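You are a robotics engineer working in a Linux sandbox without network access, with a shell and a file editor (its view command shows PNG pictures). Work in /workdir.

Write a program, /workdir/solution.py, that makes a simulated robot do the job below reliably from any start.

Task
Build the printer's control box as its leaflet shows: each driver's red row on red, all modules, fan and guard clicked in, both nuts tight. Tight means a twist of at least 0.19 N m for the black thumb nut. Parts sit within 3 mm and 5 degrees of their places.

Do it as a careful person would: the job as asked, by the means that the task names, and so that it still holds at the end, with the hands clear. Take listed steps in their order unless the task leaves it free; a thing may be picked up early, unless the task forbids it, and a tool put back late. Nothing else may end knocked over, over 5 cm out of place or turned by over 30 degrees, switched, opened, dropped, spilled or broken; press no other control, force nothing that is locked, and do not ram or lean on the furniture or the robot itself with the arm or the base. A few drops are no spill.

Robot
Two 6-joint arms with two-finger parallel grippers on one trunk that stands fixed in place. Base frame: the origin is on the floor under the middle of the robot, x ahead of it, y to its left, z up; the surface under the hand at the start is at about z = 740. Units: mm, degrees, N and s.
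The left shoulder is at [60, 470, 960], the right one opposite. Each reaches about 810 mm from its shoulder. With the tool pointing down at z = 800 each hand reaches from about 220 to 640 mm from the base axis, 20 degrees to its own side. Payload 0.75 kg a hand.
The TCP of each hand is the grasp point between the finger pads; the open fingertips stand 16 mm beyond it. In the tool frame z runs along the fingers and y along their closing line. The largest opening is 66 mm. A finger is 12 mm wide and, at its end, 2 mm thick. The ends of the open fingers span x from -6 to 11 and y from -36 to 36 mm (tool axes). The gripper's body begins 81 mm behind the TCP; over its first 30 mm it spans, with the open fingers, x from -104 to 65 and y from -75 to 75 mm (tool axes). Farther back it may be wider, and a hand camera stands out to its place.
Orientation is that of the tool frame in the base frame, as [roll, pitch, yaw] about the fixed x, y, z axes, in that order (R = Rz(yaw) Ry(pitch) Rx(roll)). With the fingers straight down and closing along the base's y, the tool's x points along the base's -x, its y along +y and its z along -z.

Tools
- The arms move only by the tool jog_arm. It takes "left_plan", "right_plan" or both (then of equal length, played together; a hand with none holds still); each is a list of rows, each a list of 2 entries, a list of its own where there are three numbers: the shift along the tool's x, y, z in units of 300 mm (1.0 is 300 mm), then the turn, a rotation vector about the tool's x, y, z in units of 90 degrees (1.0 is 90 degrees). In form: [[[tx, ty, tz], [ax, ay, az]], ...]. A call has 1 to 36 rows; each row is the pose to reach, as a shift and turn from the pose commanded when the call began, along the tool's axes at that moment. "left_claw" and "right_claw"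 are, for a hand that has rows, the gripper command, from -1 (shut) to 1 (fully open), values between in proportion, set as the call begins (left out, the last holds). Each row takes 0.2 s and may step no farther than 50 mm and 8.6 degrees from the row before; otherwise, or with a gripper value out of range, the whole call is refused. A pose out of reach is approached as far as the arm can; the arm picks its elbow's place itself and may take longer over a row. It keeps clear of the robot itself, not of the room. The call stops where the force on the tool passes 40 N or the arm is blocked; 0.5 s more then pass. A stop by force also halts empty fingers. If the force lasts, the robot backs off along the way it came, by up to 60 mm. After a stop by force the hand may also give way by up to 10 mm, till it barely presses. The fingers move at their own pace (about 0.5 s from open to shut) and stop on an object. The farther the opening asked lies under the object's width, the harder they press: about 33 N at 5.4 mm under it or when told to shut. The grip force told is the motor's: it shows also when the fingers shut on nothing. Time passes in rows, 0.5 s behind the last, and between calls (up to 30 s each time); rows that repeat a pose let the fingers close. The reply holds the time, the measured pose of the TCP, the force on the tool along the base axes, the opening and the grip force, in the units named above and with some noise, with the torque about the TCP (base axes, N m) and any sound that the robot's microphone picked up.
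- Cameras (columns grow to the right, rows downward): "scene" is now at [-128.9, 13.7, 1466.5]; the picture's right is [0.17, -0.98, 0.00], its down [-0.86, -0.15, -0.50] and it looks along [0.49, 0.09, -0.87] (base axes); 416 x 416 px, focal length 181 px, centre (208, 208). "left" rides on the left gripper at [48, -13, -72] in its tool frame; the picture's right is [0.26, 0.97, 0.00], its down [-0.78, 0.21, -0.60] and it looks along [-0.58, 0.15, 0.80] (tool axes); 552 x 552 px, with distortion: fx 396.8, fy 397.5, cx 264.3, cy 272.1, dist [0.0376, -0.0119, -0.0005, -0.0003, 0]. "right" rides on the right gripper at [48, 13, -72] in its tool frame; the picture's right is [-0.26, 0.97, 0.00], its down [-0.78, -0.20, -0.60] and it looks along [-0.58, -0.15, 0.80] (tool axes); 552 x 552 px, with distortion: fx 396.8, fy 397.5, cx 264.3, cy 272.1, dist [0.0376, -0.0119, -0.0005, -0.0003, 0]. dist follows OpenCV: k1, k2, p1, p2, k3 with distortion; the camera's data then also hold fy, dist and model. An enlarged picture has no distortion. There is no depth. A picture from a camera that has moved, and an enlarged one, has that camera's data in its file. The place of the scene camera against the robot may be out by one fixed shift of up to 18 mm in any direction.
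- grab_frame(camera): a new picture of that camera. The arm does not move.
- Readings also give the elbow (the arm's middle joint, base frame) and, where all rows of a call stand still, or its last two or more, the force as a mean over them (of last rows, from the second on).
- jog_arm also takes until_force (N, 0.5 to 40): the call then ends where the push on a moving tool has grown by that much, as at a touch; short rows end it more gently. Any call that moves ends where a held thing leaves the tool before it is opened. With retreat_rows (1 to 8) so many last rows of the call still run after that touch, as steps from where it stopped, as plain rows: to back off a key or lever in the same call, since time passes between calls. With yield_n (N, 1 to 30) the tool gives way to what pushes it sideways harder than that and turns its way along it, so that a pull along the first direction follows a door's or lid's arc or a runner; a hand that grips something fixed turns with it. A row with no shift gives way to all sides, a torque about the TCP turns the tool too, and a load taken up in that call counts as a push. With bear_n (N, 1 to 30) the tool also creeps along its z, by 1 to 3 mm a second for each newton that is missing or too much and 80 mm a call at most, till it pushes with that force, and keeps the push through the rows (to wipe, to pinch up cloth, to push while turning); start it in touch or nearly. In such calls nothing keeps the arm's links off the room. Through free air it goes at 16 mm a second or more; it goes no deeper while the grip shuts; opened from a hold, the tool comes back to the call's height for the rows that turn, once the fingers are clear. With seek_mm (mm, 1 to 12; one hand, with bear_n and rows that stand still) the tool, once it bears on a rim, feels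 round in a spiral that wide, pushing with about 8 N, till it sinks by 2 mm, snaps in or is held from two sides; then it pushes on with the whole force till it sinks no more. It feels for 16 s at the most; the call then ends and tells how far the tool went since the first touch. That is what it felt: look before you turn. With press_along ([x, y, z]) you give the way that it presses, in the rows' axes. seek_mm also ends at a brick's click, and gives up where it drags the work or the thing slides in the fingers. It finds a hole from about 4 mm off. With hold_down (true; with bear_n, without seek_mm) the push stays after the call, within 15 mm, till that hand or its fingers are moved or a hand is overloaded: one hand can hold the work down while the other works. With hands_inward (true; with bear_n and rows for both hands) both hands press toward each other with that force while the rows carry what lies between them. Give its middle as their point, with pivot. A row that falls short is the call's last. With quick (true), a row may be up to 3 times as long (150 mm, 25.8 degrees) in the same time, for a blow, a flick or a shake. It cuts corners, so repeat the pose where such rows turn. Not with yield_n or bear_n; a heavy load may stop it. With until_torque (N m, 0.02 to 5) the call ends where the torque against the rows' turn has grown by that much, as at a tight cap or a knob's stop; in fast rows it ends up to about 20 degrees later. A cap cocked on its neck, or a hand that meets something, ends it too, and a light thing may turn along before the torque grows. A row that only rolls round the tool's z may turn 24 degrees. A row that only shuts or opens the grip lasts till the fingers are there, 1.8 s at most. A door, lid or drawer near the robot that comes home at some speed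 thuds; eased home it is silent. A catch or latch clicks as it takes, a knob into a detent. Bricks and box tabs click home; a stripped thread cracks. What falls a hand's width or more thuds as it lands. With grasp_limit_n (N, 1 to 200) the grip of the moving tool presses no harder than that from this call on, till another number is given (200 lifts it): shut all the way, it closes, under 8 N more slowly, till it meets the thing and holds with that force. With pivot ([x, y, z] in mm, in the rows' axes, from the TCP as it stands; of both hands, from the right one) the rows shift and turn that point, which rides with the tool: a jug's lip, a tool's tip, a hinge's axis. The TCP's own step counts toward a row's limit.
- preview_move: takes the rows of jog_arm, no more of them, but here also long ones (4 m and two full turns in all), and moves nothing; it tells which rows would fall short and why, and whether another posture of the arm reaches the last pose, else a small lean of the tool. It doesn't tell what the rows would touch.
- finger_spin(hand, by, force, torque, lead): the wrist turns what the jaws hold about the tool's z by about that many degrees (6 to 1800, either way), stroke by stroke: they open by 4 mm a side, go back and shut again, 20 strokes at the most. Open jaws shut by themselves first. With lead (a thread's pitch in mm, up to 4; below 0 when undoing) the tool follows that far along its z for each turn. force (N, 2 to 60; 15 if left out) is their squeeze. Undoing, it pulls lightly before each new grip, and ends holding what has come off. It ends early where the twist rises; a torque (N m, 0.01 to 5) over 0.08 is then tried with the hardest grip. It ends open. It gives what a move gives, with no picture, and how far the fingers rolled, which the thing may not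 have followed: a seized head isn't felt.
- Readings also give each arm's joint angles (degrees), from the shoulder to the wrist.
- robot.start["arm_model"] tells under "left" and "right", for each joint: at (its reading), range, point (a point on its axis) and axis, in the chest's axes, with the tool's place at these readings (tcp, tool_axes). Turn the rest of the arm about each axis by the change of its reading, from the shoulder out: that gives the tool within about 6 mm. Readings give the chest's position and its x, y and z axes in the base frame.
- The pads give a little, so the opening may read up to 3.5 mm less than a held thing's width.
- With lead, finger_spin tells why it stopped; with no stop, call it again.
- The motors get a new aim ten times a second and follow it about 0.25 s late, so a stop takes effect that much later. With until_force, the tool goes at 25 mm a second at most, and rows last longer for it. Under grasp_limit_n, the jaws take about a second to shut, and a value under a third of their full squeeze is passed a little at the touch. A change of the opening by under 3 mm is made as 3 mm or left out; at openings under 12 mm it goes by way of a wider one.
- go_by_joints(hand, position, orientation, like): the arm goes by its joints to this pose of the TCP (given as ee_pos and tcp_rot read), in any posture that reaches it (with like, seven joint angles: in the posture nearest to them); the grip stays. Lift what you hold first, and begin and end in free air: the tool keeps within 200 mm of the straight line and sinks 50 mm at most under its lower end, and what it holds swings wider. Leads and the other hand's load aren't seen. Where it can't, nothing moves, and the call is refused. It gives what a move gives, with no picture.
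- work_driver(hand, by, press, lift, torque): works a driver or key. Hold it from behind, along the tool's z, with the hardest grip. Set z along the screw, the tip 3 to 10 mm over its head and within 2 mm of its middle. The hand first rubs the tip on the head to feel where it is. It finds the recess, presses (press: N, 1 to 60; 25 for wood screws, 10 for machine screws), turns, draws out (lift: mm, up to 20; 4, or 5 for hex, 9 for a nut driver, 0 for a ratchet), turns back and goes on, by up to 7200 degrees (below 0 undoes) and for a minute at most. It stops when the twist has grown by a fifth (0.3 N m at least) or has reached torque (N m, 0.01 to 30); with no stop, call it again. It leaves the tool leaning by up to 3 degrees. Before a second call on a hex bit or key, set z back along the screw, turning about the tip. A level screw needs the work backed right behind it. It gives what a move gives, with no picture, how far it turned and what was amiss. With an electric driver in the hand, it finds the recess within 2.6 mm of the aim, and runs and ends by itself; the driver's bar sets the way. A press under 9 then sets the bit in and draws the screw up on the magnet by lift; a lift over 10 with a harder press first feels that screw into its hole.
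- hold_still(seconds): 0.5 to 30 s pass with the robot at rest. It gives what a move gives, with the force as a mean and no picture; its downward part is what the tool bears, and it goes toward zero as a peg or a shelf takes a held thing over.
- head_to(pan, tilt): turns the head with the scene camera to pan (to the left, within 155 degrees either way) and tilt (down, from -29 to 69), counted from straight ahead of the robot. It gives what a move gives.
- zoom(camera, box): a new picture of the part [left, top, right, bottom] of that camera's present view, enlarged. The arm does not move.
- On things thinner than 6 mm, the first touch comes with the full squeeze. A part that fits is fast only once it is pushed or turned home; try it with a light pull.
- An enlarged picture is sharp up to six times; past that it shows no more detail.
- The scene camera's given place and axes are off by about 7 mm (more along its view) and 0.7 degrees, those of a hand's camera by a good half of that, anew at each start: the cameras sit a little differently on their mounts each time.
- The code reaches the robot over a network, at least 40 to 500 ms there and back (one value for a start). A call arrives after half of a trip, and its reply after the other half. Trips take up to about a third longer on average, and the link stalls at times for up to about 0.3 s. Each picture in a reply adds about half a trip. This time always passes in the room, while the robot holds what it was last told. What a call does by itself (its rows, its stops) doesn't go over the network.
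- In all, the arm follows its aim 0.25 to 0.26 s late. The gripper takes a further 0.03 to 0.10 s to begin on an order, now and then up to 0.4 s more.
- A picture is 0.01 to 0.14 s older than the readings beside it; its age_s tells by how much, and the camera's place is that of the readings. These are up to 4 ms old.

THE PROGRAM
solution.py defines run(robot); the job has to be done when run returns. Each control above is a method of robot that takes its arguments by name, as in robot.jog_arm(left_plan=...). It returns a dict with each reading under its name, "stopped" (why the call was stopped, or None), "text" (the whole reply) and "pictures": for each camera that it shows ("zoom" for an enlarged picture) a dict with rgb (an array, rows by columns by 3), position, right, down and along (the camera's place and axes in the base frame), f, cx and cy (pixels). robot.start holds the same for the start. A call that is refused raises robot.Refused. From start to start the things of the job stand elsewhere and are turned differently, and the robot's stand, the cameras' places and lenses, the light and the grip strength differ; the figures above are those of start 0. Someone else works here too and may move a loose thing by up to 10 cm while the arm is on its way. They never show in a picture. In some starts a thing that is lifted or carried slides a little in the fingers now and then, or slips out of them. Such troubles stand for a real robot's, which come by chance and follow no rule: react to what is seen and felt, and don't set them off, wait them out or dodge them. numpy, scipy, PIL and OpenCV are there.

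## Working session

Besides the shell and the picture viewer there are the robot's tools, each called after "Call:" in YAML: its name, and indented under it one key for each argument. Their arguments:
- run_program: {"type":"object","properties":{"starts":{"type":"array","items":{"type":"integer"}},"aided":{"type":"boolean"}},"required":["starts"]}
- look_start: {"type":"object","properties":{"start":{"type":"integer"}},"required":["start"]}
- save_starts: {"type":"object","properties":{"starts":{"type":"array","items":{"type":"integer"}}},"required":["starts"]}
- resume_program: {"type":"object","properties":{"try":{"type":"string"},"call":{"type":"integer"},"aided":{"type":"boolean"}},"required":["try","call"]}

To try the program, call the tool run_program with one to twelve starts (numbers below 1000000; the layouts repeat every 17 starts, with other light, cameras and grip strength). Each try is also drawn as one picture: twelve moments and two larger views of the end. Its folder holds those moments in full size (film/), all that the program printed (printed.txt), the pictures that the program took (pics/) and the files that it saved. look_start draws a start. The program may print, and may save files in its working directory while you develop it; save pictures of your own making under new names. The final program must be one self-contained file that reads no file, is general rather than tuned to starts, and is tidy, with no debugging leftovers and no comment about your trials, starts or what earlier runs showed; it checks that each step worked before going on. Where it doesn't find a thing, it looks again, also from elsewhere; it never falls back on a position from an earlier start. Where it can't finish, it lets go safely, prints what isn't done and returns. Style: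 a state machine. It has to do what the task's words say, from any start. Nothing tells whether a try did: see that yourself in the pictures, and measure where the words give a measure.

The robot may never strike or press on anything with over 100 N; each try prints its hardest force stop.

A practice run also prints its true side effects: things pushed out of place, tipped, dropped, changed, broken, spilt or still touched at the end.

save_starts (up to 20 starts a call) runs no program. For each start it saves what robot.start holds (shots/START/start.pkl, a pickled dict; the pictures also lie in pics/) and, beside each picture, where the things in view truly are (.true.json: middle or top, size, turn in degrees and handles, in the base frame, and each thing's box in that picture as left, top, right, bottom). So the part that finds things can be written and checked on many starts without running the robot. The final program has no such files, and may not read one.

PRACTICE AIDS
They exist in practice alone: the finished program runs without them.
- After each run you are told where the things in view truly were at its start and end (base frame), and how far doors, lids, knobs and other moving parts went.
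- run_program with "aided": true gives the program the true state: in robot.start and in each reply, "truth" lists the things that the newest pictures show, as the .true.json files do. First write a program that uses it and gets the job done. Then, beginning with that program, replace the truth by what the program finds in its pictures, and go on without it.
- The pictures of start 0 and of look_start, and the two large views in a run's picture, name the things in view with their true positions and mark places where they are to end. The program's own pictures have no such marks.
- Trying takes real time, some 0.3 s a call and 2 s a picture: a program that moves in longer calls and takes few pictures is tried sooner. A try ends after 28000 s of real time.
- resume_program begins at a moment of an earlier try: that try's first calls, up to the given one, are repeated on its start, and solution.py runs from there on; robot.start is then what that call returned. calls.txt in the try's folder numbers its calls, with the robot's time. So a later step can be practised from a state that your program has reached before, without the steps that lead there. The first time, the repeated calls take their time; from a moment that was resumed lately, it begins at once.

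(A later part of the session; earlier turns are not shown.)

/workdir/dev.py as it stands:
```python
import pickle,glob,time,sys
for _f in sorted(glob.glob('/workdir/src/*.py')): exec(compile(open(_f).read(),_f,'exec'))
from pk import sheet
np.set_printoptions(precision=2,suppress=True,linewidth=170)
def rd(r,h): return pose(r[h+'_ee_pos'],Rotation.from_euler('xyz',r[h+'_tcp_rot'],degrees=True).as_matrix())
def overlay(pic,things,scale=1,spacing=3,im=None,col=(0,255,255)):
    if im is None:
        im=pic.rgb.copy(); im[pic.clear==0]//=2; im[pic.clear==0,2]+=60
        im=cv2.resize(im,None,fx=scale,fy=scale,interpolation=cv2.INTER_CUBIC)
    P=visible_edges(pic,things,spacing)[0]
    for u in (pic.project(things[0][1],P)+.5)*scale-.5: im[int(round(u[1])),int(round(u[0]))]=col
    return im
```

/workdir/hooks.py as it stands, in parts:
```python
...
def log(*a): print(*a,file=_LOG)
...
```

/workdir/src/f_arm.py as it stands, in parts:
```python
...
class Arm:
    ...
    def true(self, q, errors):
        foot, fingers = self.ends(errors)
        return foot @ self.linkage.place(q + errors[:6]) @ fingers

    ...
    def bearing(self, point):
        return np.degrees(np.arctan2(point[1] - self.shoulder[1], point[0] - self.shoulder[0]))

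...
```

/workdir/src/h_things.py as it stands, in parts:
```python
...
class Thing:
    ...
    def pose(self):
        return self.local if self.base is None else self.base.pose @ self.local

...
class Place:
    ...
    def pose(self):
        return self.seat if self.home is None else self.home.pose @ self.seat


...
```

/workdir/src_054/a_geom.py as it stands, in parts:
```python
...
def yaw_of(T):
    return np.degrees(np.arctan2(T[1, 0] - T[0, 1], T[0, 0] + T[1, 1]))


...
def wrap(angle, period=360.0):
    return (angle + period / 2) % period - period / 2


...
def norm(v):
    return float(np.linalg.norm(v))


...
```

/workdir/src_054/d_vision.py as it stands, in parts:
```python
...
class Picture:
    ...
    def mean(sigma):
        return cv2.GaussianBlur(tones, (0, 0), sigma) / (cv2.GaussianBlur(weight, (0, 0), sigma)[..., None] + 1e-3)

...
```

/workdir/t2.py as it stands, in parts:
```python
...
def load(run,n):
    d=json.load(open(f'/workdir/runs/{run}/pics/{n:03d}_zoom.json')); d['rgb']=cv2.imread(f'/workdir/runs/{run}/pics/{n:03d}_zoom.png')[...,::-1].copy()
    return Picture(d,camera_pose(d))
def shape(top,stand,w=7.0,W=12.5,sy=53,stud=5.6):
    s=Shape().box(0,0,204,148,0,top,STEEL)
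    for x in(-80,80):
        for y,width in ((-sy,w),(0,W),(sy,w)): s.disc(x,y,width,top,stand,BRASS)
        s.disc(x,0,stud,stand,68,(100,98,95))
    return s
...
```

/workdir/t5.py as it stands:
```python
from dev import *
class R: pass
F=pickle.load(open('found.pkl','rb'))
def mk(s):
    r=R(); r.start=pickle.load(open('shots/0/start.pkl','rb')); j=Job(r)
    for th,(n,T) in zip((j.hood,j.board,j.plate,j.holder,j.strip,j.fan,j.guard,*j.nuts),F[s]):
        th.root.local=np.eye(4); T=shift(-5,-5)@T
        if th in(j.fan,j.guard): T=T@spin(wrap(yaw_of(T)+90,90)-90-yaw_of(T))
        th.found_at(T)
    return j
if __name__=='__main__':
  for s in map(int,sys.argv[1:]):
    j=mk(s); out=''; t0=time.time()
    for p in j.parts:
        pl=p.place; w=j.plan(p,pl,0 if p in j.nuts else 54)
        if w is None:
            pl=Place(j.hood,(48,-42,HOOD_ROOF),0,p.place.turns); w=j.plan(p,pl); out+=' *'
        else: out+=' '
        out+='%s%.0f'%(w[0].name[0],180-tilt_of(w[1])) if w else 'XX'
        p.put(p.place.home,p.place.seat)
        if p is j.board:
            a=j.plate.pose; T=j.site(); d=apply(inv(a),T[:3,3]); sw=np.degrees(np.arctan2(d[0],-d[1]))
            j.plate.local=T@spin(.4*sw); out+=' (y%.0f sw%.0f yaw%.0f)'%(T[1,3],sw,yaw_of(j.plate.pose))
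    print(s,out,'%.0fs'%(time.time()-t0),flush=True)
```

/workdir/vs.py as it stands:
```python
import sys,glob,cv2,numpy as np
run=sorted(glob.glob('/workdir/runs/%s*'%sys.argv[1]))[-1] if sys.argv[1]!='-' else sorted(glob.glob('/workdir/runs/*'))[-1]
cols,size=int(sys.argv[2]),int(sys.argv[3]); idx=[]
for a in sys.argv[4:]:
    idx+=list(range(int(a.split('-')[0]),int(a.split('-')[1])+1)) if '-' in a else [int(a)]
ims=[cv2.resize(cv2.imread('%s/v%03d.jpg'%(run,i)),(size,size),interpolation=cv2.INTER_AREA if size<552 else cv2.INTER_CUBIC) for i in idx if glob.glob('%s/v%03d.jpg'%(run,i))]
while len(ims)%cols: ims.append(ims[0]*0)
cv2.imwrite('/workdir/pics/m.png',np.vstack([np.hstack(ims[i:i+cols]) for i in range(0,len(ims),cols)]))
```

```bash
cd /workdir; cat > L <<'E'
#!/bin/bash
# show the log of the last (or given) run, squeezed
if [ -d "runs/$1" ] && [ -n "$1" ]; then d=runs/$1; else d=$(ls -d runs/${1:-}* | tail -1); fi
sed 's/  */ /g; s/\[ /[/g; s/ \]/]/g; s/\.\([] ]\)/\1/g' $d/log.txt
E
sed -i "s#^run=sorted(glob.glob('/workdir/runs/%s\*'%sys.argv\[1\]))\[-1\] if#run=(glob.glob('/workdir/runs/'+sys.argv[1]) or sorted(glob.glob('/workdir/runs/%s*'%sys.argv[1])))[-1] if#" vs.py
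sed -i 's#\$(basename \$(ls -d runs/\$1\*|tail -1))#$( [ -d runs/$1 ] \&\& echo $1 || basename $(ls -d runs/$1*|tail -1))#' B; cat B | tail -3
./S 055_start1 | cut -c1-700; ./L 055_start1 | grep -A14 "c41[0-9] " | head -40 | cut -c1-160;  ./L 055_start8 | tail -22 | cut -c1-160
```

```text
    job=JOB[0]=Job(Counting(robot)); drive(job,job.begin,globals().get('UNTIL'))") > solution.py
else (cat src/*.py hooks.py; echo "RESUME=('$( [ -d runs/$1 ] && echo $1 || basename $(ls -d runs/$1*|tail -1))',$2)"; echo "$3"; cat x9.py) > solution.py; fi
python -c "import solution" && rm -f log.txt

main board tilt 0  | c90 m[-0.8 0.5 -1.9] w[-1.0 -1.0 46.6] => 0.7 [-0.0 0.0 0.0 -0.0 0.0 -0.0]
left sleeve tilt 33  | c121 m[0.3 0.8 0.3] BACK c129 m[-0.2 0.9 -0.0] w[3.6 -1.3 42.4] => 0.8 [0.2 0.6 0.6 0.6 -0.0 -0]
right sleeve tilt 39  | c159 m[0.3 0.7 -0.5] w[1.0 0.3 47.1] w[0.8 0.5 44.8] => 0.5 [0.8 0.2 -0.0 -0.1 1.2 -0]
hood tilt 18  | c194 m[-0.7 -0.1 -1.0] w[-0.8 -0 6.3] => 0.7 [0.0 0.0 -0.0 0.0 0 0]
left nut tilt 6  | c222 m[-1.0 -0.2 -0.2]
left nut tilt 0  | c245 m[-0.2 -0.9 -0.1] w[-1.0 0.6 4.2] c257 m[-1.4 1.5 0.1] c268 m[0.2 -0.5 -0.2] c279 m[-0.5 -1.0 0.7] c290 m[0.0 -0 0.0] c301 m[-0.1 0.4 -0.0] c312 m[-0.4 -0.2 -0.5] c323 m[-0.7 -0.3 0.0] <stopped in row 24 (left hand): the torque grew by the amount> => 0.6 [0.2 -0.5 -0.7 1.3 -0.1 -0.0]
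right nut tilt 24  | c352 m[-0.6 0.5 -0.9]
right nut tilt 0  | c374 m[0.8 2.4 0.4] BACK c382 m[-0.6 -0.5 -0.3] BACK c390 m[-0.1 -0.0 0.3] w[0.1 0.1 3.7] c402 m[-0.8 -0.0 0.9] c413 m[1.2 3.0 2.3] {TROUBLE the hood is not where it was} RECOVER {TROUBLE the hood is not where it was} RECOVER {TROUBLE the hood is not where it was} RECOVER {TROUBLE the hood is not where it was} RECOVER {TROUBLE the hood is not where it was} RECOVER {TROUBLE the hood is not where it was} RECOVER {TROUBLE the hood is not where it was} RECOVER {TROUBLE the hood is not where it was} RECOVER {TROUBLE the hood is not where it was} RECOVER {TROUBLE the hood is not where it was} RECOVER {TROUBLE the hood is not where it was} RECOVER {TROUBLE the hood is not where 
fan tilt 24  | c597 m[-0.6 0.7 -1.7] BACK c605 m[0.3 -2.0 -1.5] BACK c613 m[-0.0 -0.2 -0.3] w[-0.2 -0.6 3.2] w[-0.0 -0.5 0.8] w[-0.0 -0.5 0.8] w[-0.0 -0.4 0.5] <heard: snap> w[0.1 -0.3 -0.2] => 0.7 [0.1 -0.5 -0.5 0.1 0.1 -0.0]
fan guard tilt 42  |
fan guard tilt 33  | RAKE c634 m[-0.1 0.0 -1.5] SEARCH
fan guard tilt 30  | c664 m[0.5 -0.7 -0.4] w[-0.6 -0.0 5.3] w[-0.4 0.2 5] w[-0.4 -0.7 1.5] w[-0.3 -0.0 -0.5] <heard: snap> w[-0.0 0.0 -2.1] => 0.8 [-0.0 -0.0 0 -0.0 0.1 0.0]
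 c410 r slide [-3.43 3.03 -10.98] F[1 0 5] gap 52.1/0
 c411 r slide [-1.04 1.56 -8.65] F[2 2 4] gap 52.1/0
 c412 r slide [-0.35 1.47 -3.84] F[2 3 5] gap 52.1/0
 c413 r slide [0.79 1.53 -1.64] F[-5 -9 3] gap 52.1/0
 c413 r close_in miss [1.21 3.05 2.32] askew [0.42 -0.17 0.18] F[-5 -9 3] gap 52.1/0
 c414 r rest F[8 16 -2] gap 24.2/33
-- spin_down right nut 
 c415 r roll 300.16834674305323 proud [5.19 -6.08 3.95] q 149.2 twist 0.15 F[3 5 5] gap 24.2/33
== state regrip at call 415
-- regrip right nut 
 c416 r rest proud [5.39 -6.51 4.05] F[3 5 -6] gap 24.2/33
 c417 r claw 52 proud [6.99 -7.73 4.32] F[0 3 -2] gap 52.1/0
 c418 r roll -299.383968181723 q -149.7 twist -0.11 F[-0 -2 -2] gap 52.1/0
 c419 r move err [-0.75 -1.73 0.12 -0.24 0.04 0.08] F[-7 -12 2] gap 52.1/0
 v113 c420 look doubt 5 share 0.13 moved [-0.72 -2.4 3.12 -0.7 0.47 1.14] 0.4s
TROUBLE the hood is not where it was
== state recover at call 420
-- recover right nut 
 c421 r rest F[6 9 0] gap 52.1/0
 c422 r claw 39.4 F[-0 1 -1] gap 39.1/0
 c423 r move err [-0.71 -1.21 1.44 -0.1 0.1 0] F[-1 -1 -7] gap 39.1/0
== state regrip at call 423
-- regrip right nut 
 c424 r rest F[3 4 1] gap 39.1/0
 c425 r claw 52 F[1 3 1] gap 52.1/0
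 c426 r roll 0.3214422538437134 q -149.9 twist -0.02 F[2 4 1] gap 52.1/0
 c427 r move err [0.57 0.75 -0.99 -0.13 -0 -0.1] F[-7 -13 2] gap 52.1/0
 v114 c428 look doubt 5 share 0.30 moved [3.45 -5.7 3.75 -0.38 -0.68 -2.11] 0.6s
 c223 l slide [-0.51 -1.97 -8.28] F[-5 14 2] gap 39.4/0
 c224 l slide [-1.06 -2.35 -5.2] F[-5 14 2] gap 39.4/0
 c225 l rest F[-1 3 -2] gap 24.3/33
 c226 l move err [-0.39 -0.36 0.92 -0.45 -0.02 -0.28] F[-1 1 -8] gap 24.3/33
 v73 c227 look_in_hand doubt 2 share 0.37 moved [-0.37 0.46 -0.34 -0.01 -0.38 0] 0.7s
 v74 c227 look_in_hand doubt 3 share 0.37 moved [-0.33 0.44 -0.47 -0.06 -0.52 -0] 0.7s
 v75 c227 look_in_hand doubt 8 share 0.37 moved [-0.4 0.48 -0.36 -0.11 -0.51 -0] 0.7s
TROUBLE the left nut is not in the fingers
== state recover at call 227
-- recover left nut 
 c228 l rest F[2 -5 0] gap 24.3/33
 c229 l move err [0.16 -0.18 -0.97 0.54 0.26 -0.14] F[-1 1 -7] gap 24.3/33
 v76 c230 look_in_hand doubt 2 share 0.36 moved [-0.41 0.44 -0.32 0.05 -0.43 0] 0.7s
 v77 c230 look_in_hand doubt 3 share 0.35 moved [0.42 0.31 -1.17 -0.05 0.93 0] 0.6s
 v78 c230 look_in_hand doubt 8 share 0.37 moved [-0.3 0.46 -0.48 -0.16 -0.39 -0] 0.9s
 c231 l claw 39.4 F[2 -7 -3] gap 39.3/0
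 c232 l move err [-0.71 0.72 0.2 -0.31 -0.02 -0.12] F[0 2 -7] gap 39.3/0
== state refind at call 232
-- refind left nut 
TROUBLE HOPELESS the left nut is lost
 c235 l move err [-0.78 1.21 -0.67 0.16 0.12 -0.12] F[-5 -4 -7] gap 39.3/0
 <236 grab_frame> taken
```

```bash
cd /workdir; python vs.py 055_start8 3 552 71 72 73; cp pics/m.png pics/a.png; python vs.py 055_start1 3 552 111 112 113 114 115 116; cp pics/m.png pics/b.png
```

```text
(no output)
```

View /workdir/pics/a.png

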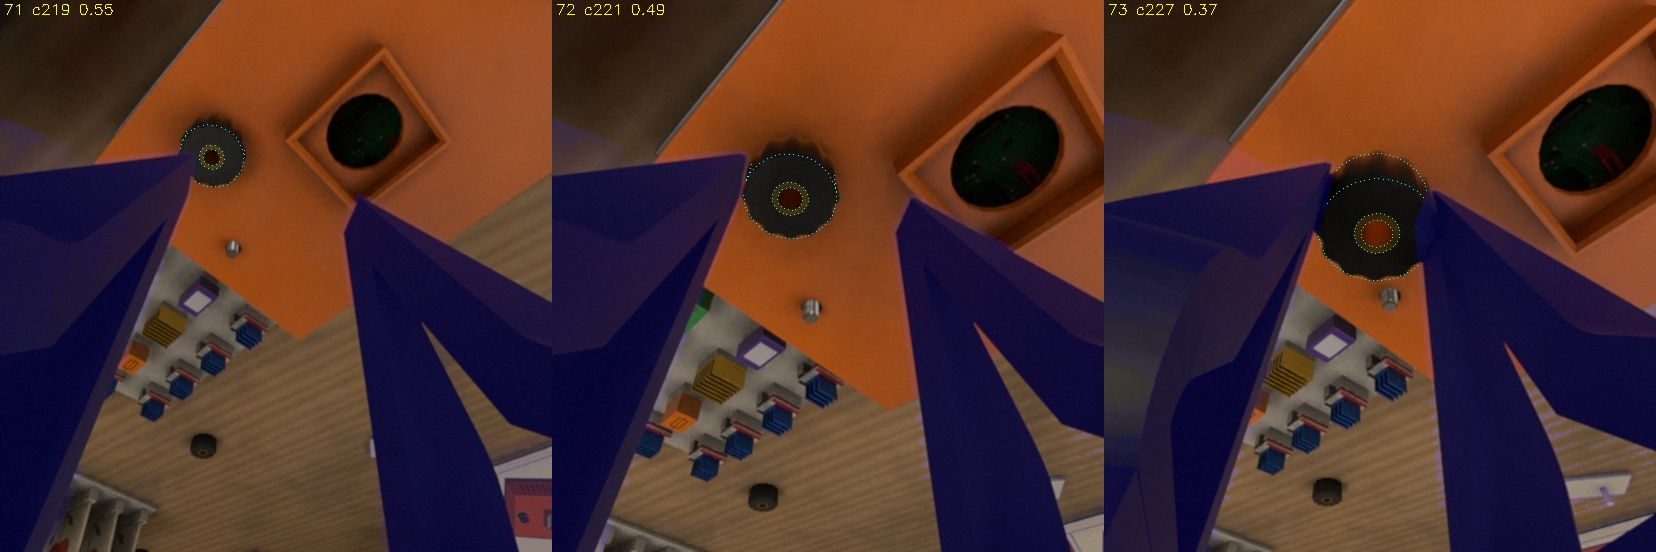

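View /workdir/pics/b.png

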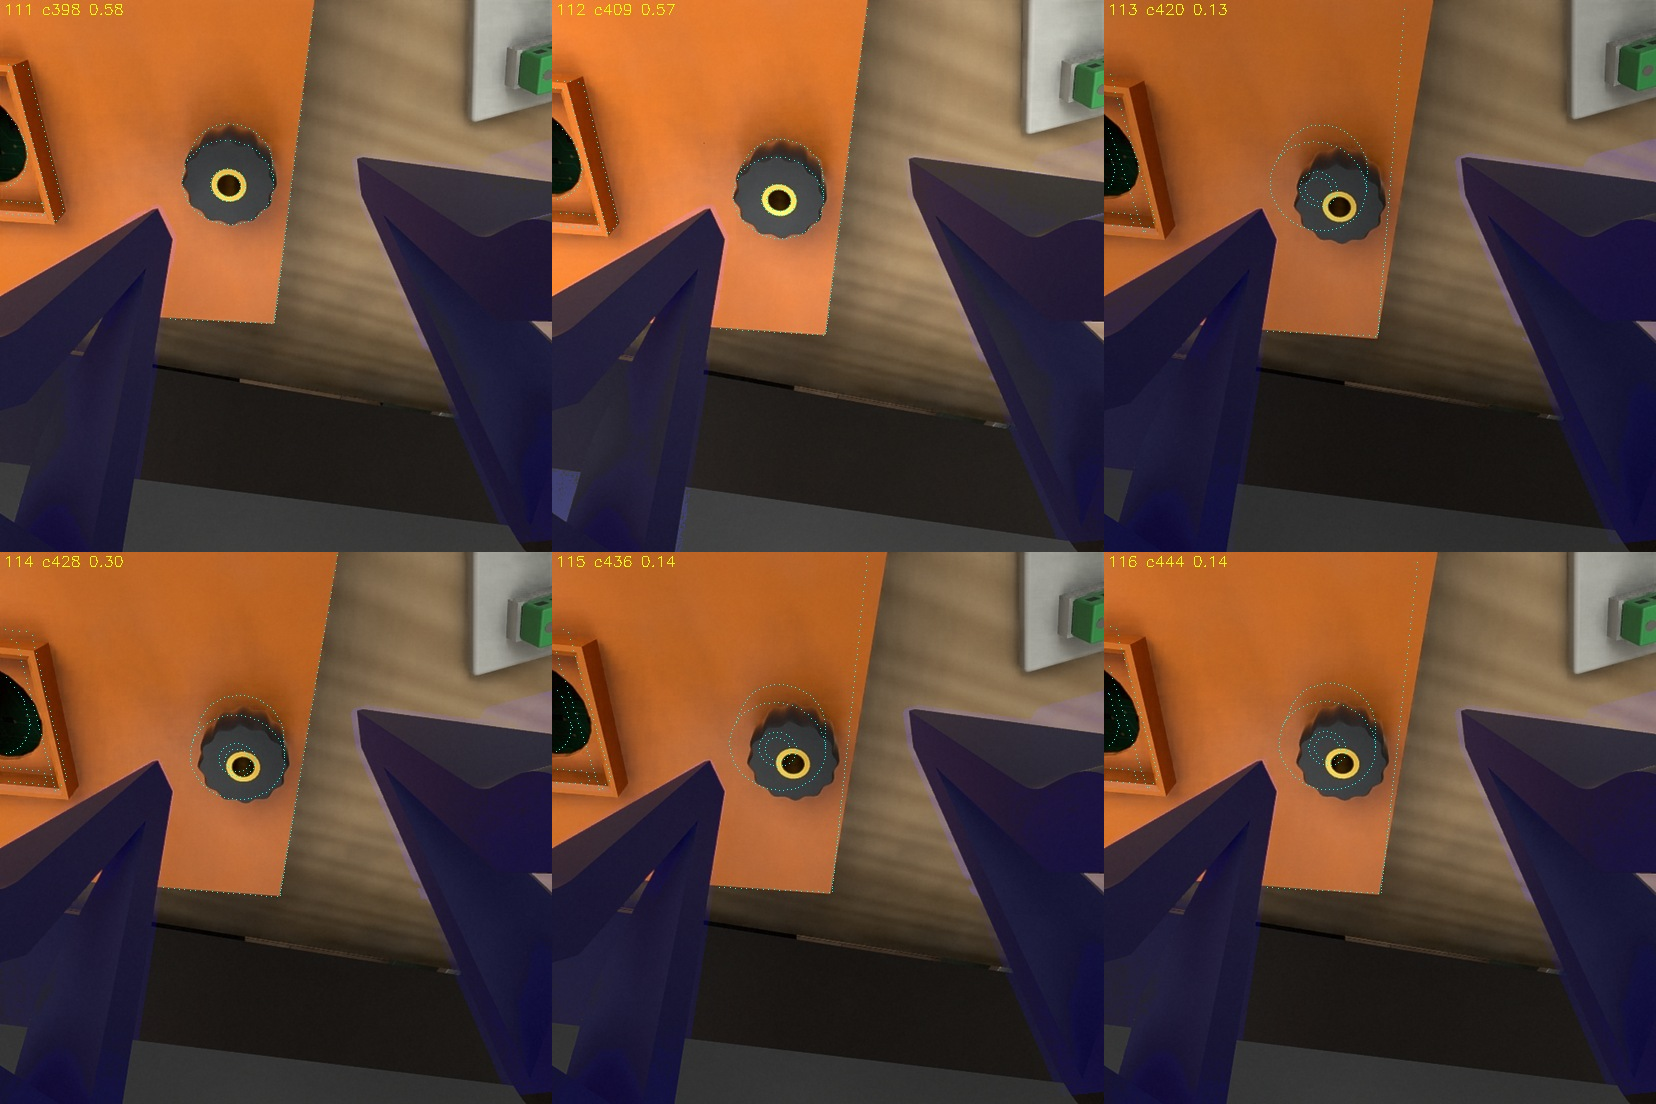

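```bash
cd /workdir; ./L 055_start0 | sed -n '/c282 /,/c316 /p' | cut -c1-150 | grep -v "^=="; ./L 055_start0 | sed -n '/c47[0-9] .*move/,/PUT/p' | head -12 | cut -c1-150;  ./L 055_start0 | sed -n '/-- rake/,/-- search/p' | head -14 | cut -c1-150
```

```text
 c282 l rest F[0 0 -6] gap 24.3/33
-- spin_down left nut 
 c283 l roll 298.8818535513989 proud [-5.08 -1.02 3.17] q -149.5 twist 0.12 F[-0 3 1] gap 24.3/33
-- regrip left nut 
 c284 l rest proud [-5.18 -1.11 3.26] F[-3 5 -8] gap 24.3/33
 c285 l claw 52 proud [-5.54 -1.53 3.44] F[-4 4 -2] gap 52.2/0
 c286 l roll -299.69428591400583 q 149.8 twist 0.01 F[0 0 -1] gap 52.2/0
 c287 l move err [0.69 -0.5 -0.14 0.38 0.1 0.11] F[-6 9 2] gap 52.2/0
 v84 c288 look doubt 5 share 0.53 moved [-0.42 5.09 -1.24 0.53 0.86 0.1] 0.4s
 c289 l slide [-1.37 -0.02 -10.61] F[2 -1 4] gap 52.2/0
 c290 l slide [-2.66 0.83 -9.38] F[2 -1 5] gap 52.2/0
 c291 l slide [-0.01 -1.78 -3.09] F[1 -1 3] gap 52.2/0
 c292 l slide [1.45 -1.57 -0.7] F[-3 5 3] gap 52.2/0
 c292 l close_in miss [1.89 -2.43 0.72] askew [-0.1 -0.14 -0.1] F[-3 5 3] gap 52.2/0
 c293 l rest F[7 -8 2] gap 24.3/33
-- spin_down left nut 
 c294 l roll 299.7292087533307 proud [-6.91 -2.69 2.14] q -149.7 twist 0.01 F[-4 2 2] gap 24.3/33
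-- regrip left nut 
 c295 l rest proud [-7.07 -2.72 2.17] F[6 -9 3] gap 24.3/33
 c296 l claw 52 proud [-7.25 -2.2 2.16] F[4 -4 -1] gap 52.2/0
 c297 l roll -299.6937110551654 q 149.9 twist 0.01 F[2 -3 -1] gap 52.2/0
 c298 l move err [-1.17 0.49 0.31 0.06 -0.02 0.01] F[-6 8 3] gap 52.2/0
 v85 c299 look doubt 5 share 0.56 moved [-2.21 5.77 -1.03 0.43 0.51 0.68] 0.6s
 c300 l slide [-2.37 -0.16 -11.27] F[2 -1 4] gap 52.2/0
 c301 l slide [-3.05 1.06 -8.93] F[2 -2 6] gap 52.2/0
 c302 l slide [-0.59 -1.97 -3.24] F[1 -0 6] gap 52.2/0
 c303 l slide [1.09 -1.26 -1.45] F[-3 5 3] gap 52.2/0
 c303 l close_in miss [1.88 -2.56 1.71] askew [0.01 0.19 -0.68] F[-3 5 3] gap 52.2/0
 c304 l rest F[5 -6 3] gap 24.3/33
-- spin_down left nut 
 c305 l roll 299.2757540347121 proud [-6.32 -1.85 1.5] q -149.6 twist 0.05 F[-4 4 4] gap 24.3/33
-- regrip left nut 
 c306 l rest proud [-6.41 -1.82 1.51] F[0 -3 2] gap 24.3/32
 c307 l claw 52 proud [-6.04 -1.42 1.55] F[2 -5 -1] gap 52.2/0
 c308 l roll -299.6206533767703 q 149.4 twist 0.01 F[1 -3 -2] gap 52.2/0
 c309 l move err [0.58 -0.04 -0.33 -0.09 -0.14 -0.3] F[-6 8 2] gap 52.2/0
 v86 c310 look doubt 5 share 0.54 moved [-2.18 6.15 -1.25 0.39 0.82 0.69] 0.4s
 c311 l slide [-3.41 0.66 -10.9] F[2 -2 4] gap 52.2/0
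 c312 l slide [-2.95 1.27 -9.17] F[2 -2 5] gap 52.2/0
 c313 l slide [-0.19 -1.87 -3.28] F[-0 2 5] gap 52.2/0
 c314 l slide [1.33 -2.2 -0.54] F[-5 9 2] gap 52.2/0
 c314 l close_in miss [1.71 -2.88 1.6] askew [-0.11 -0.57 -1] F[-5 9 2] gap 52.2/0
 c315 l rest F[-4 4 -6] gap 24.3/32
-- spin_down left nut 
 c316 l roll 299.3870235646224 proud [-7.72 -0.5 0.43] q -149.6 twist 0.04 F[-7 8 1] gap 24.3/33
 v114 c470 look doubt 20 share 0.79 moved [0.13 -0.29 -1.36 0.03 0.12 -0.13] 0.7s
 c471 l move err [1.93 0.19 1.94 0.27 -0.05 0.11] F[-15 11 5] gap 54.3/0
 v115 c472 look doubt 3 share 0.72 moved [-0.63 0.1 -0.67 0.15 0.07 0.07] 0.3s
-- grasp fan 
 c473 l slide [-1.25 -6.3 -12.25] F[-16 12 5] gap 54.3/0
 c474 l slide [0.88 -3.11 -7.72] F[-15 12 5] gap 54.3/0
 c475 l slide [0.07 -0.56 -5.09] F[-16 14 6] gap 54.3/0
 c476 l rest F[-6 4 -1] gap 38.8/33
 c477 l move err [-0.39 -0.19 -0.06 -0.51 -0.12 0.11] F[18 -13 -8] gap 38.8/33
 v116 c478 look_in_hand doubt 2 share 0.70 moved [-0.33 0.14 -0.08 0.04 -0.07 -0.1] 0.4s
-- carry fan 
-- put_back fan 
-- rake fan guard 
 c523 l claw 0 F[-5 3 3] gap 0.0/24
 c524 l slide [-0.22 -3.43 -13.38] F[-14 13 6] gap 0.0/24
 c525 l slide [1.63 -4.86 -4.72] F[-17 14 4] gap 0.0/23
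 c526 l slide [-0.92 0.21 -4.74] F[-4 4 5] gap 0.0/23
 c527 l slide [-0.06 -0.42 -3.64] F[-14 13 9] gap 0.0/24
 c527 l close_in miss [-0.32 -0.58 -2.68] askew [-0.5 -0.09 0.31] F[-14 13 9] gap 0.0/24
 c528 l move err [-0.99 0.03 0.36 -0.06 -0.2 -0.16] F[10 -9 -10] gap 0.0/24
 c529 l move err [-2.29 0.55 -1.2 0.15 0.25 -0.38] F[12 -11 -8] gap 0.0/23
== state search at call 529
-- search fan guard 
-- rake fan guard 
 c546 l claw 0 F[-4 3 4] gap 0.0/23
 c547 l slide [-0.25 -3.98 -12.34] F[-15 12 6] gap 0.0/24
```

```bash
cd /workdir; cat > t8.py <<'E'
from t5 import *
import json
for s in range(17):
    j=mk(s); tr={}
    for f in glob.glob('shots/%d/pics/*.true.json'%s):
        t=json.load(open(f)); t=t if isinstance(t,list) else t.get('things',t)
        for x in t: tr[x['name']]=x
    d=np.mean([np.array(tr[n]['centre'][:2])-th.pose[:2,3] for n,th in (('steel base plate',j.plate),('vented hood',j.hood),('main board',j.board)) if n in tr],axis=0)
    out='%2d drift %s'%(s,d.round())
    for n,p in (('cooling fan',j.fan),('fan guard',j.guard)):
        c=np.array(tr[n]['centre'][:2]) if n in tr else p.pose[:2,3]+d
        out+=' | %s %s'%('T' if n in tr else 'e',c.round())
        for a in j.arms: out+=' %s r%.0f a%.0f'%(a.name[0],norm(c-a.shoulder[:2]),wrap(yaw_of(p.pose)-a.bearing(c),90))
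    print(out)
E
python t8.py; python vs.py 055_start0 3 552 $(./L 055_start0 | grep -B3 -m1 -- "-- rake" | grep -o "v[0-9]* c" | tr -d 'vc')  $(./L 055_start1 | grep -c zzz)
```

```text
 0 drift [-1.  2.] | T [663. 136.] l r689 a30 r r855 a-44 | T [625.  24.] l r720 a-38 r r750 a-28
 1 drift [8. 3.] | T [618. 140.] l r648 a28 r r827 a40 | e [623.  79.] l r686 a40 r r786 a-39
 2 drift [-4.  0.] | e [630. 150.] l r653 a30 r r842 a44 | e [597.  77.] l r666 a40 r r767 a-42
 3 drift [-4.  8.] | T [621. 142.] l r650 a1 r r830 a13 | e [613.  40.] l r700 a14 r r752 a23
 4 drift [ 2. -7.] | T [639. 115.] l r679 a8 r r823 a21 | e [599.  27.] l r698 a42 r r733 a-41
 5 drift [-2.  6.] | e [606. 137.] l r640 a12 r r816 a22 | e [611.  48.] l r694 a-34 r r756 a-25
 6 drift [ 0. -2.] | e [575. 139.] l r612 a20 r r798 a27 | e [584.  32.] l r683 a31 r r726 a38
 7 drift [ 5. -6.] | T [565. 213.] l r567 a10 r r849 a20 | e [618. 121.] l r659 a-23 r r813 a-12
 8 drift [-13.   0.] | T [609. 171.] l r625 a19 r r844 a31 | T [637.  80.] l r697 a5 r r797 a18
 9 drift [ 4. -2.] | T [683. 126.] l r712 a22 r r862 a39 | T [597.  82.] l r663 a32 r r770 a41
10 drift [ 7. 16.] | e [627. 115.] l r669 a-27 r r815 a-15 | e [647.  43.] l r726 a38 r r779 a-39
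11 drift [-20.   7.] | e [638. 159.] l r657 a40 r r854 a-36 | e [634.  64.] l r703 a5 r r784 a16
12 drift [ 6. 11.] | e [609. 158.] l r632 a17 r r834 a28 | e [637.  76.] l r699 a-40 r r794 a-28
13 drift [ 5. 11.] | T [615. 118.] l r657 a42 r r808 a-37 | T [621.  33.] l r711 a18 r r753 a29
14 drift [-3.  9.] | e [620. 157.] l r641 a-41 r r840 a-29 | e [627.  52.] l r705 a-39 r r770 a-28
15 drift [-19.  -6.] | T [653. 207.] l r649 a2 r r900 a19 | T [627.  50.] l r706 a30 r r769 a41
16 drift [-8.  2.] | e [630. 170.] l r644 a8 r r857 a22 | e [583.  47.] l r673 a29 r r736 a36
```

View /workdir/pics/m.png

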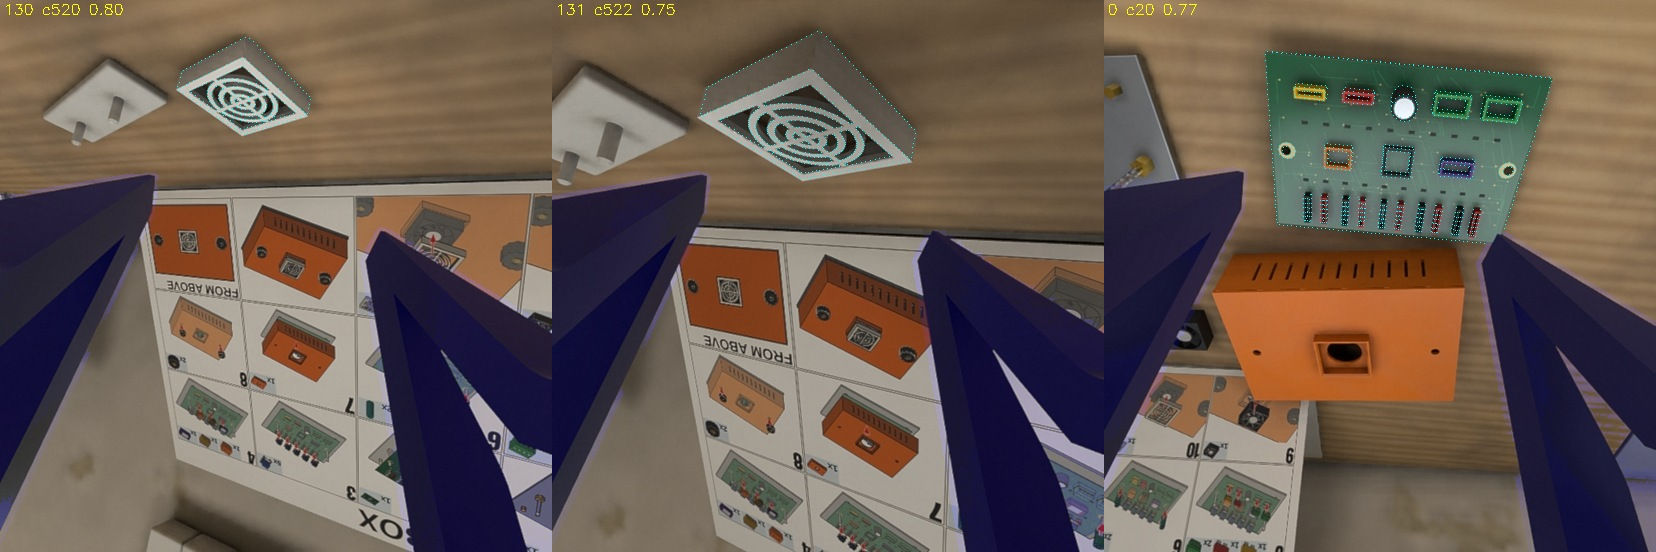

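```bash
cd /workdir; for r in 055_start1 053_start4; do ./L $r | sed -n '/-- rake/,/-- grasp/p' | cut -c1-150 | grep -v "^==" | head -24; done;  ./L 055_start0 | grep "look doubt 20" | tail -13
```

```text
-- rake fan guard 
 c630 l claw 0 F[-15 11 4] gap 0.0/26
 c631 l slide [1.72 -1.83 -10.52] F[-15 10 5] gap 0.0/26
 c632 l slide [1.39 -4.27 -6.46] F[-17 13 4] gap 0.0/26
 c633 l slide [-0.48 -0.68 -4.19] F[-15 12 5] gap 0.0/26
 c634 l slide [0.94 -0.18 -1.81] F[-14 11 6] gap 0.0/26
 c634 l close_in miss [-0.1 0.07 -1.59] askew [-0.44 -0.54 -0.55] F[-14 11 6] gap 0.0/26
 c635 l move err [2.09 -3.33 10.18 -0.62 -0.97 0.28] F[13 -9 -3] gap 0.0/26
 c636 l move err [-1.77 0.9 -1.39 0.24 0.72 0.15] F[4 -3 -7] gap 0.0/26
-- search fan guard 
 c637 l move err [0.02 -0.77 -4.37 -0.29 -0.4 -0.22] F[2 -1 -6] gap 0.0/26
 <638 grab_frame> taken
-- choose fan guard @1880s
-- approach fan guard tilt 30 
 c647 l move err [-0.59 0.53 7.43 -0.14 -0.6 -0.15] F[2 -1 4] gap 58.9/0
 v148 c648 look doubt 20 share 0.83 moved [1.12 0.62 -0.95 -0.03 0.17 -0.37] 0.9s
 c649 l move err [1.3 -3.42 -1.86 -0.09 0.05 -0.08] F[-13 12 5] gap 58.9/0
 v149 c650 look doubt 3 share 0.74 moved [0.72 -0.09 -0.79 0.07 0.1 0.08] 0.8s
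-- grasp fan guard 
-- rake fan guard 
 c912 l claw 0 F[-10 8 4] gap 0.0/26
 c913 l slide [-0.26 -1.93 -13.31] F[-13 11 5] gap 0.0/25
 c914 l slide [0.83 -3.08 -5.37] F[-13 12 6] gap 0.0/25
 c915 l slide [0.56 -1.74 -2.27] F[-14 12 6] gap 0.0/26
 c916 l slide [0.19 -1.14 -1.98] F[-13 11 6] gap 0.0/25
 c916 l close_in miss [0.12 -1.1 -1.97] askew [-0.3 -0.46 0.19] F[-13 11 6] gap 0.0/25
 c917 l move err [2.35 -3.28 9.97 -0.95 -1.02 -0.19] F[12 -10 -3] gap 0.0/26
 c918 l move err [-1.71 -1.74 1.64 -0.33 -0.12 -0.55] F[8 -7 -6] gap 65.5/0
 v11 c919 look doubt 40 share 0.24 moved [12.51 -6.89 0.15 0.09 0.04 -9.69] 0.7s
-- search fan guard 
 c920 l move err [-2.87 -0.08 -0.72 0.12 0.43 0.27] F[1 -2 -8] gap 65.5/0
 <921 grab_frame> taken
-- choose fan guard 
-- approach fan guard tilt 36
 c930 l move err [-2.52 1.04 -3.57 0.25 0.06 -0.1] F[-2 4 3] gap 58.4/0
 v12 c931 look doubt 15 share 0.78 moved [0.06 3.83 -0.55 -0.04 0.22 0.65] 0.9s
 c932 l move err [0.18 -2.49 2.33 -0.37 -0.02 -0.05] F[-11 14 4] gap 58.4/0
 v13 c933 look doubt 3 share 0.73 moved [0.07 0.39 -0.81 0.03 0.28 0.05] 0.9s
-- grasp fan guard 
 v119 c492 look doubt 20 share 0.79 moved [0.66 0.12 -0.67 0.04 0.15 -0.23] 0.7s
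 v129 c518 look doubt 20 share 0.80 moved [-0.64 2.48 -1.28 0.14 0.02 0.66] 0.8s
 v130 c520 look doubt 20 share 0.80 moved [-0.05 0.02 -1.32 0.11 0.01 -0.03] 0.7s
 v132 c541 look doubt 20 share 0.80 moved [-0.61 2.52 -1.22 0.11 -0.02 0.52] 0.5s
 v133 c543 look doubt 20 share 0.80 moved [-0.05 0.01 -1.24 0.12 0.01 -0.05] 0.7s
 v135 c564 look doubt 20 share 0.80 moved [-0.9 2.88 -1.44 0.21 -0.01 0.33] 0.7s
 v136 c566 look doubt 20 share 0.80 moved [-0.05 -0.49 -1.25 0.22 0.04 -0.03] 0.7s
 v138 c587 look doubt 20 share 0.80 moved [-0.73 2.51 -1.38 0.2 -0.01 0.47] 0.8s
 v139 c589 look doubt 20 share 0.80 moved [-0.13 0.01 -1.32 0.23 0.01 -0.01] 0.7s
 v141 c610 look doubt 20 share 0.80 moved [-0.89 2.56 -1.27 0.23 0.01 0.36] 0.7s
 v142 c612 look doubt 20 share 0.80 moved [0.07 0.06 -1.56 0.24 0.03 0.07] 0.7s
 v144 c633 look doubt 20 share 0.80 moved [-0.88 2.47 -1.23 0.18 0.01 0.43] 0.7s
 v145 c635 look doubt 20 share 0.80 moved [0.14 -0.15 -1.33 0.22 -0.01 0.05] 0.7s
```

```bash
cd /workdir; ./L 055_start11 | sed -n '/-- approach right sleeve/,$p' | grep -E "v[0-9]+ |wiggle|move err" | cut -c1-150; python vs.py 055_start11 3 552 $(./L 055_start11 | sed -n '/-- carry right sleeve/,$p' | grep -o "v[0-9]* c" | tr -d 'vc' | sed -n '1,3p') $(./L 055_start11 | grep -o "v[0-9]* c" | tr -d 'vc' | tail -4 | sed -n '1p;3p;4p')
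```

```text
 c144 r move err [-3.84 -9.74 -8.88 -2.89 2.56 -1.61] F[-7 -5 4] gap 27.7/0
 v46 c145 look doubt 20 share 0.56 moved [-4.96 -0.57 1.03 0.4 -0.29 -0.77] 0.8s
 c146 r move err [-1.45 1.02 -0.62 -0.07 0.07 0.35] F[-16 -11 5] gap 27.7/0
 v47 c147 look doubt 3 share 0.72 moved [3.67 0.32 -1.06 -0.07 0.28 -0.07] 0.2s
 c152 r move err [0.74 -1.18 -0.26 -1.09 -0.68 0.64] F[20 11 -9] gap 11.9/27
 v48 c153 look_in_hand doubt 2 share 0.72 moved [-0.72 -0.06 -0.31 -0.16 0.6 0.48] 0.4s
 c154 r move err [-0.71 6.39 7.47 1.4 0.59 -0.6] F[4 -11 1] gap 11.9/26
 v49 c155 look_in_hand doubt 2 share 0.78 moved [-1.08 -0.01 0.24 -0.15 -0.2 0.43] 0.6s
 v50 c155 look doubt 10 share 0.45 moved [-0.72 -2.75 0.92 -0.22 -0.06 -0.78] 0.3s
 c156 r move err [1.1 -3.13 0.14 -0.26 -0.07 -0.16] proud [11.79 7.78 72.2] F[-2 -10 4] gap 11.9/27
 v51 c157 look_in_hand doubt 2 share 0.76 moved [-1.07 -0.02 0.1 -0.1 -0.26 0.28] 0.3s
 c162 r wiggle 3.5 proud [0.11 0.04 50.1] F[-1 1 6] gap 11.9/27
 c163 r wiggle 3.5 proud [0.11 0.17 50.1] F[-1 -4 8] gap 11.9/27
 c165 r move err [-0.07 -0.54 0.57 -0.19 0.13 -0.3] proud [1.64 0.31 68.96] F[-0 -1 -7] gap 11.9/27
 c166 r move err [-0.23 2.7 0.59 0.24 -0.27 0.17] proud [5.68 6.12 72.7] F[-1 -11 4] gap 11.9/27
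 v52 c167 look_in_hand doubt 2 share 0.76 moved [-1.1 -0.05 0.13 -0.09 -0.42 0.27] 0.6s
 c172 r wiggle 3.5 proud [-0.88 0.63 50.43] F[0 5 7] gap 11.9/27
 c173 r wiggle 3.5 proud [-0.84 1.38 50.13] F[-1 -5 7] gap 11.9/27
 c175 r move err [-0.1 0.46 1.44 -0.35 0.03 0.36] proud [-1.14 1.28 69.84] F[-0 -0 -7] gap 11.9/27
 c176 r move err [1 0.81 -1.04 0.19 -0.12 -0.41] proud [7.68 6.31 71.04] F[-1 -11 4] gap 11.9/27
 v53 c177 look_in_hand doubt 2 share 0.74 moved [-1.06 -0.07 0.03 -0.07 -0.21 0.19] 0.4s
 c182 r wiggle 3.5 proud [-0.53 -0.39 50.24] F[0 8 6] gap 11.9/27
 c183 r wiggle 3.5 proud [-0.63 -0.21 50.14] F[-0 5 6] gap 11.9/27
 c185 r move err [0.09 -0.84 0.92 -0.08 0.03 0.06] proud [0.32 0.02 69.31] F[1 2 -8] gap 11.9/27
 c186 r move err [-0.34 -0.15 -0.64 -0 -0.09 0.05] proud [9.68 7.33 71.43] F[-2 -10 3] gap 11.9/27
 v54 c187 look_in_hand doubt 2 share 0.75 moved [-1.12 -0.07 0.11 -0.08 -0.43 0.24] 0.5s
 c192 r wiggle 3.5 proud [0.55 2.4 48.89] F[1 -4 3] gap 11.9/27
 c193 r wiggle 3.5 proud [0.14 1.93 45.03] F[2 -3 3] gap 11.9/27
 v55 c194 look_in_hand doubt 2 share 0.66 moved [-1.12 0 0.04 -0.12 -0.39 0.35] 0.6s
 v56 c199 look_in_hand doubt 2 share 0.58 moved [-0.86 0.06 -0.07 -0.18 1.07 0.55] 0.7s
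 c203 r move err [0.43 -0.92 0.45 0.09 -0.16 -0.04] F[0 7 -7] gap 28.1/0
 v57 c204 look doubt 6 share 0.04 moved [-1.5 0.13 0.32 -0.03 -0.02 0.58] 0.4s
 v58 c204 release doubt 2 share 0.03 moved [-0.01 -0.1 -0.8 0.06 -0.02 0] 0.1s
 c208 r move err [-12.33 234.61 -117.94 43.86 -48.16 15.35] F[-0 -2 -3] gap 28.1/0
```

View /workdir/pics/m.png

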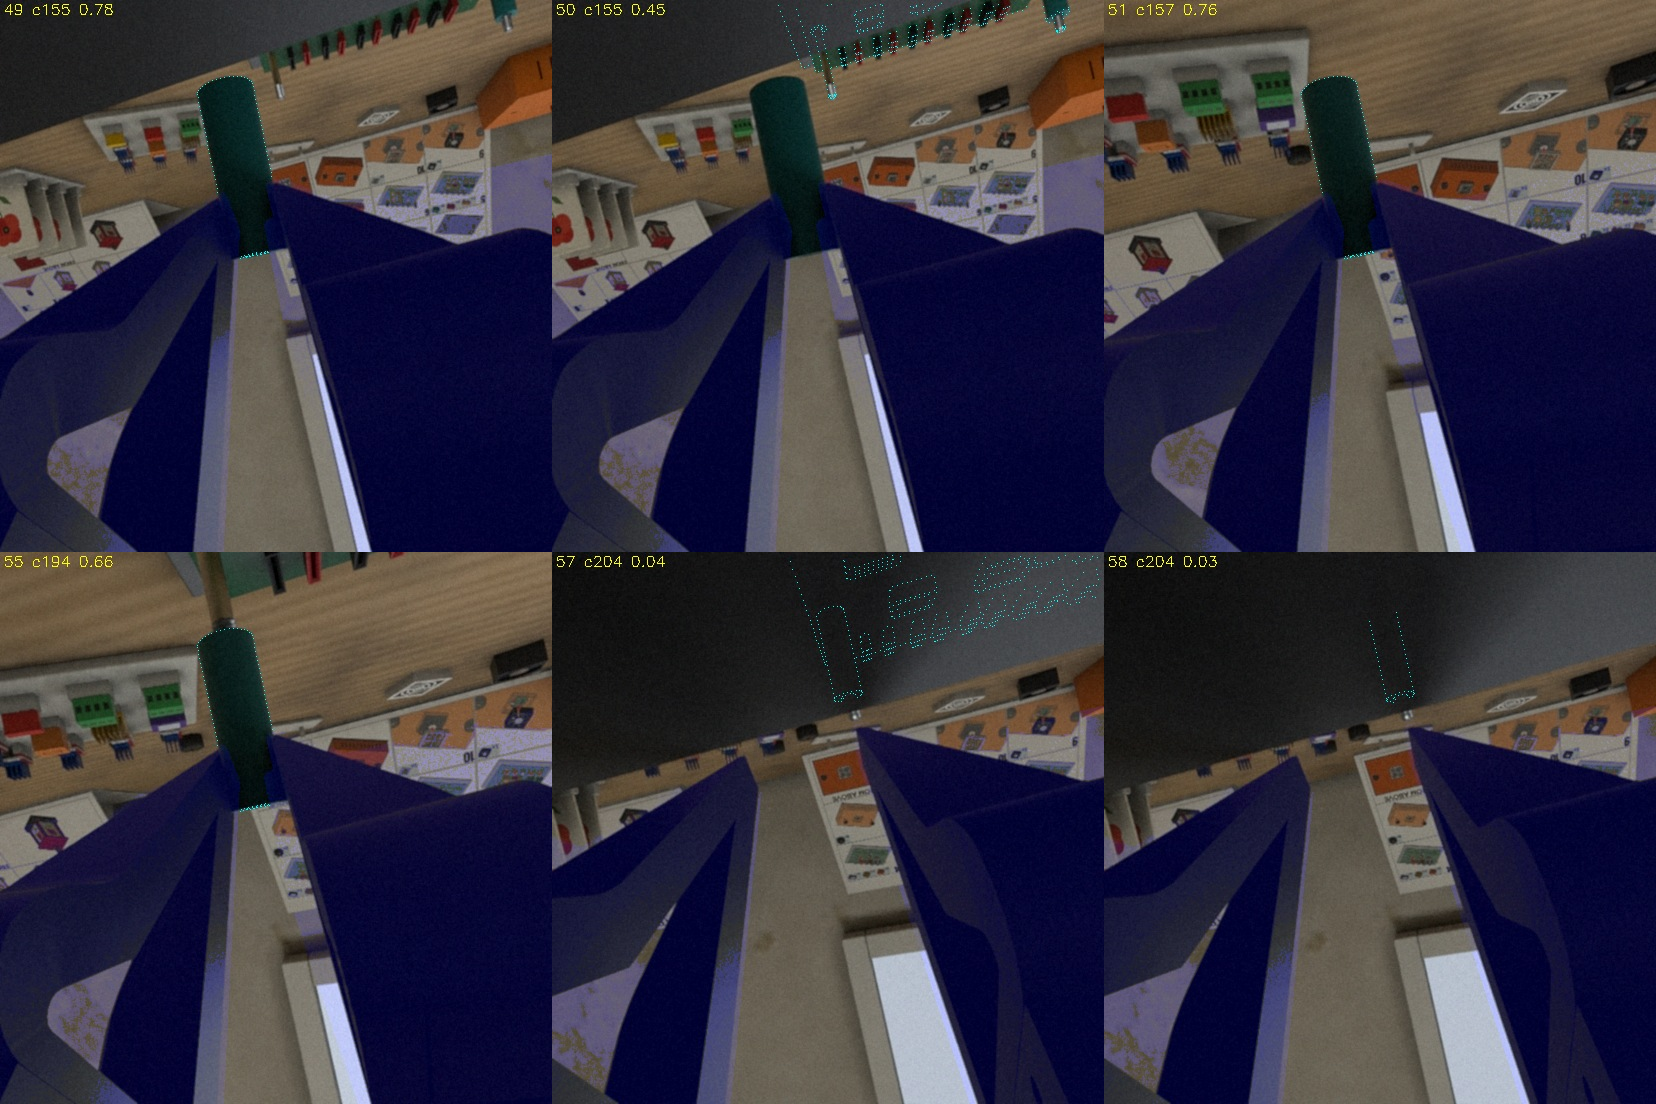

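```bash
cd /workdir; ls runs/055_start11/film | head -20; python -c "
import cv2,glob
f=sorted(glob.glob('runs/055_start11/film/*'))
im=cv2.imread(f[-3]); print(im.shape); im2=cv2.imread(f[-1]); print(im2.shape)
import numpy as np
h=520
ims=[cv2.resize(i,(int(i.shape[1]*h/i.shape[0]),h)) for i in (cv2.imread(f[-4]),cv2.imread(f[-5]))]
cv2.imwrite('pics/m.png',np.hstack(ims))"; ./L 055_start11 | tail -8 | cut -c1-330
```

```text
00_0s.png
01_26s.png
02_50s.png
03_80s.png
04_107s.png
05_140s.png
06_175s.png
07_225s.png
08_265s.png
09_338s.png
10_403s.png
11_458s.png
(400, 640, 3)
(400, 640, 3)
 v57 c204 look doubt 6 share 0.04 moved [-1.5 0.13 0.32 -0.03 -0.02 0.58] 0.4s
 v58 c204 release doubt 2 share 0.03 moved [-0.01 -0.1 -0.8 0.06 -0.02 0] 0.1s
== state refind at call 204
-- refind right sleeve 
TROUBLE HOPELESS the right sleeve is lost
 <207 jog_arm> right hand out of reach, approached as far as the arm can: row 21 (row 21: the arm can't take that pose from this posture; short by 14.0 mm and 4.0 degrees)
 c208 r move err [-12.33 234.61 -117.94 43.86 -48.16 15.35] F[-0 -2 -3] gap 28.1/0
 <209 grab_frame> taken
```

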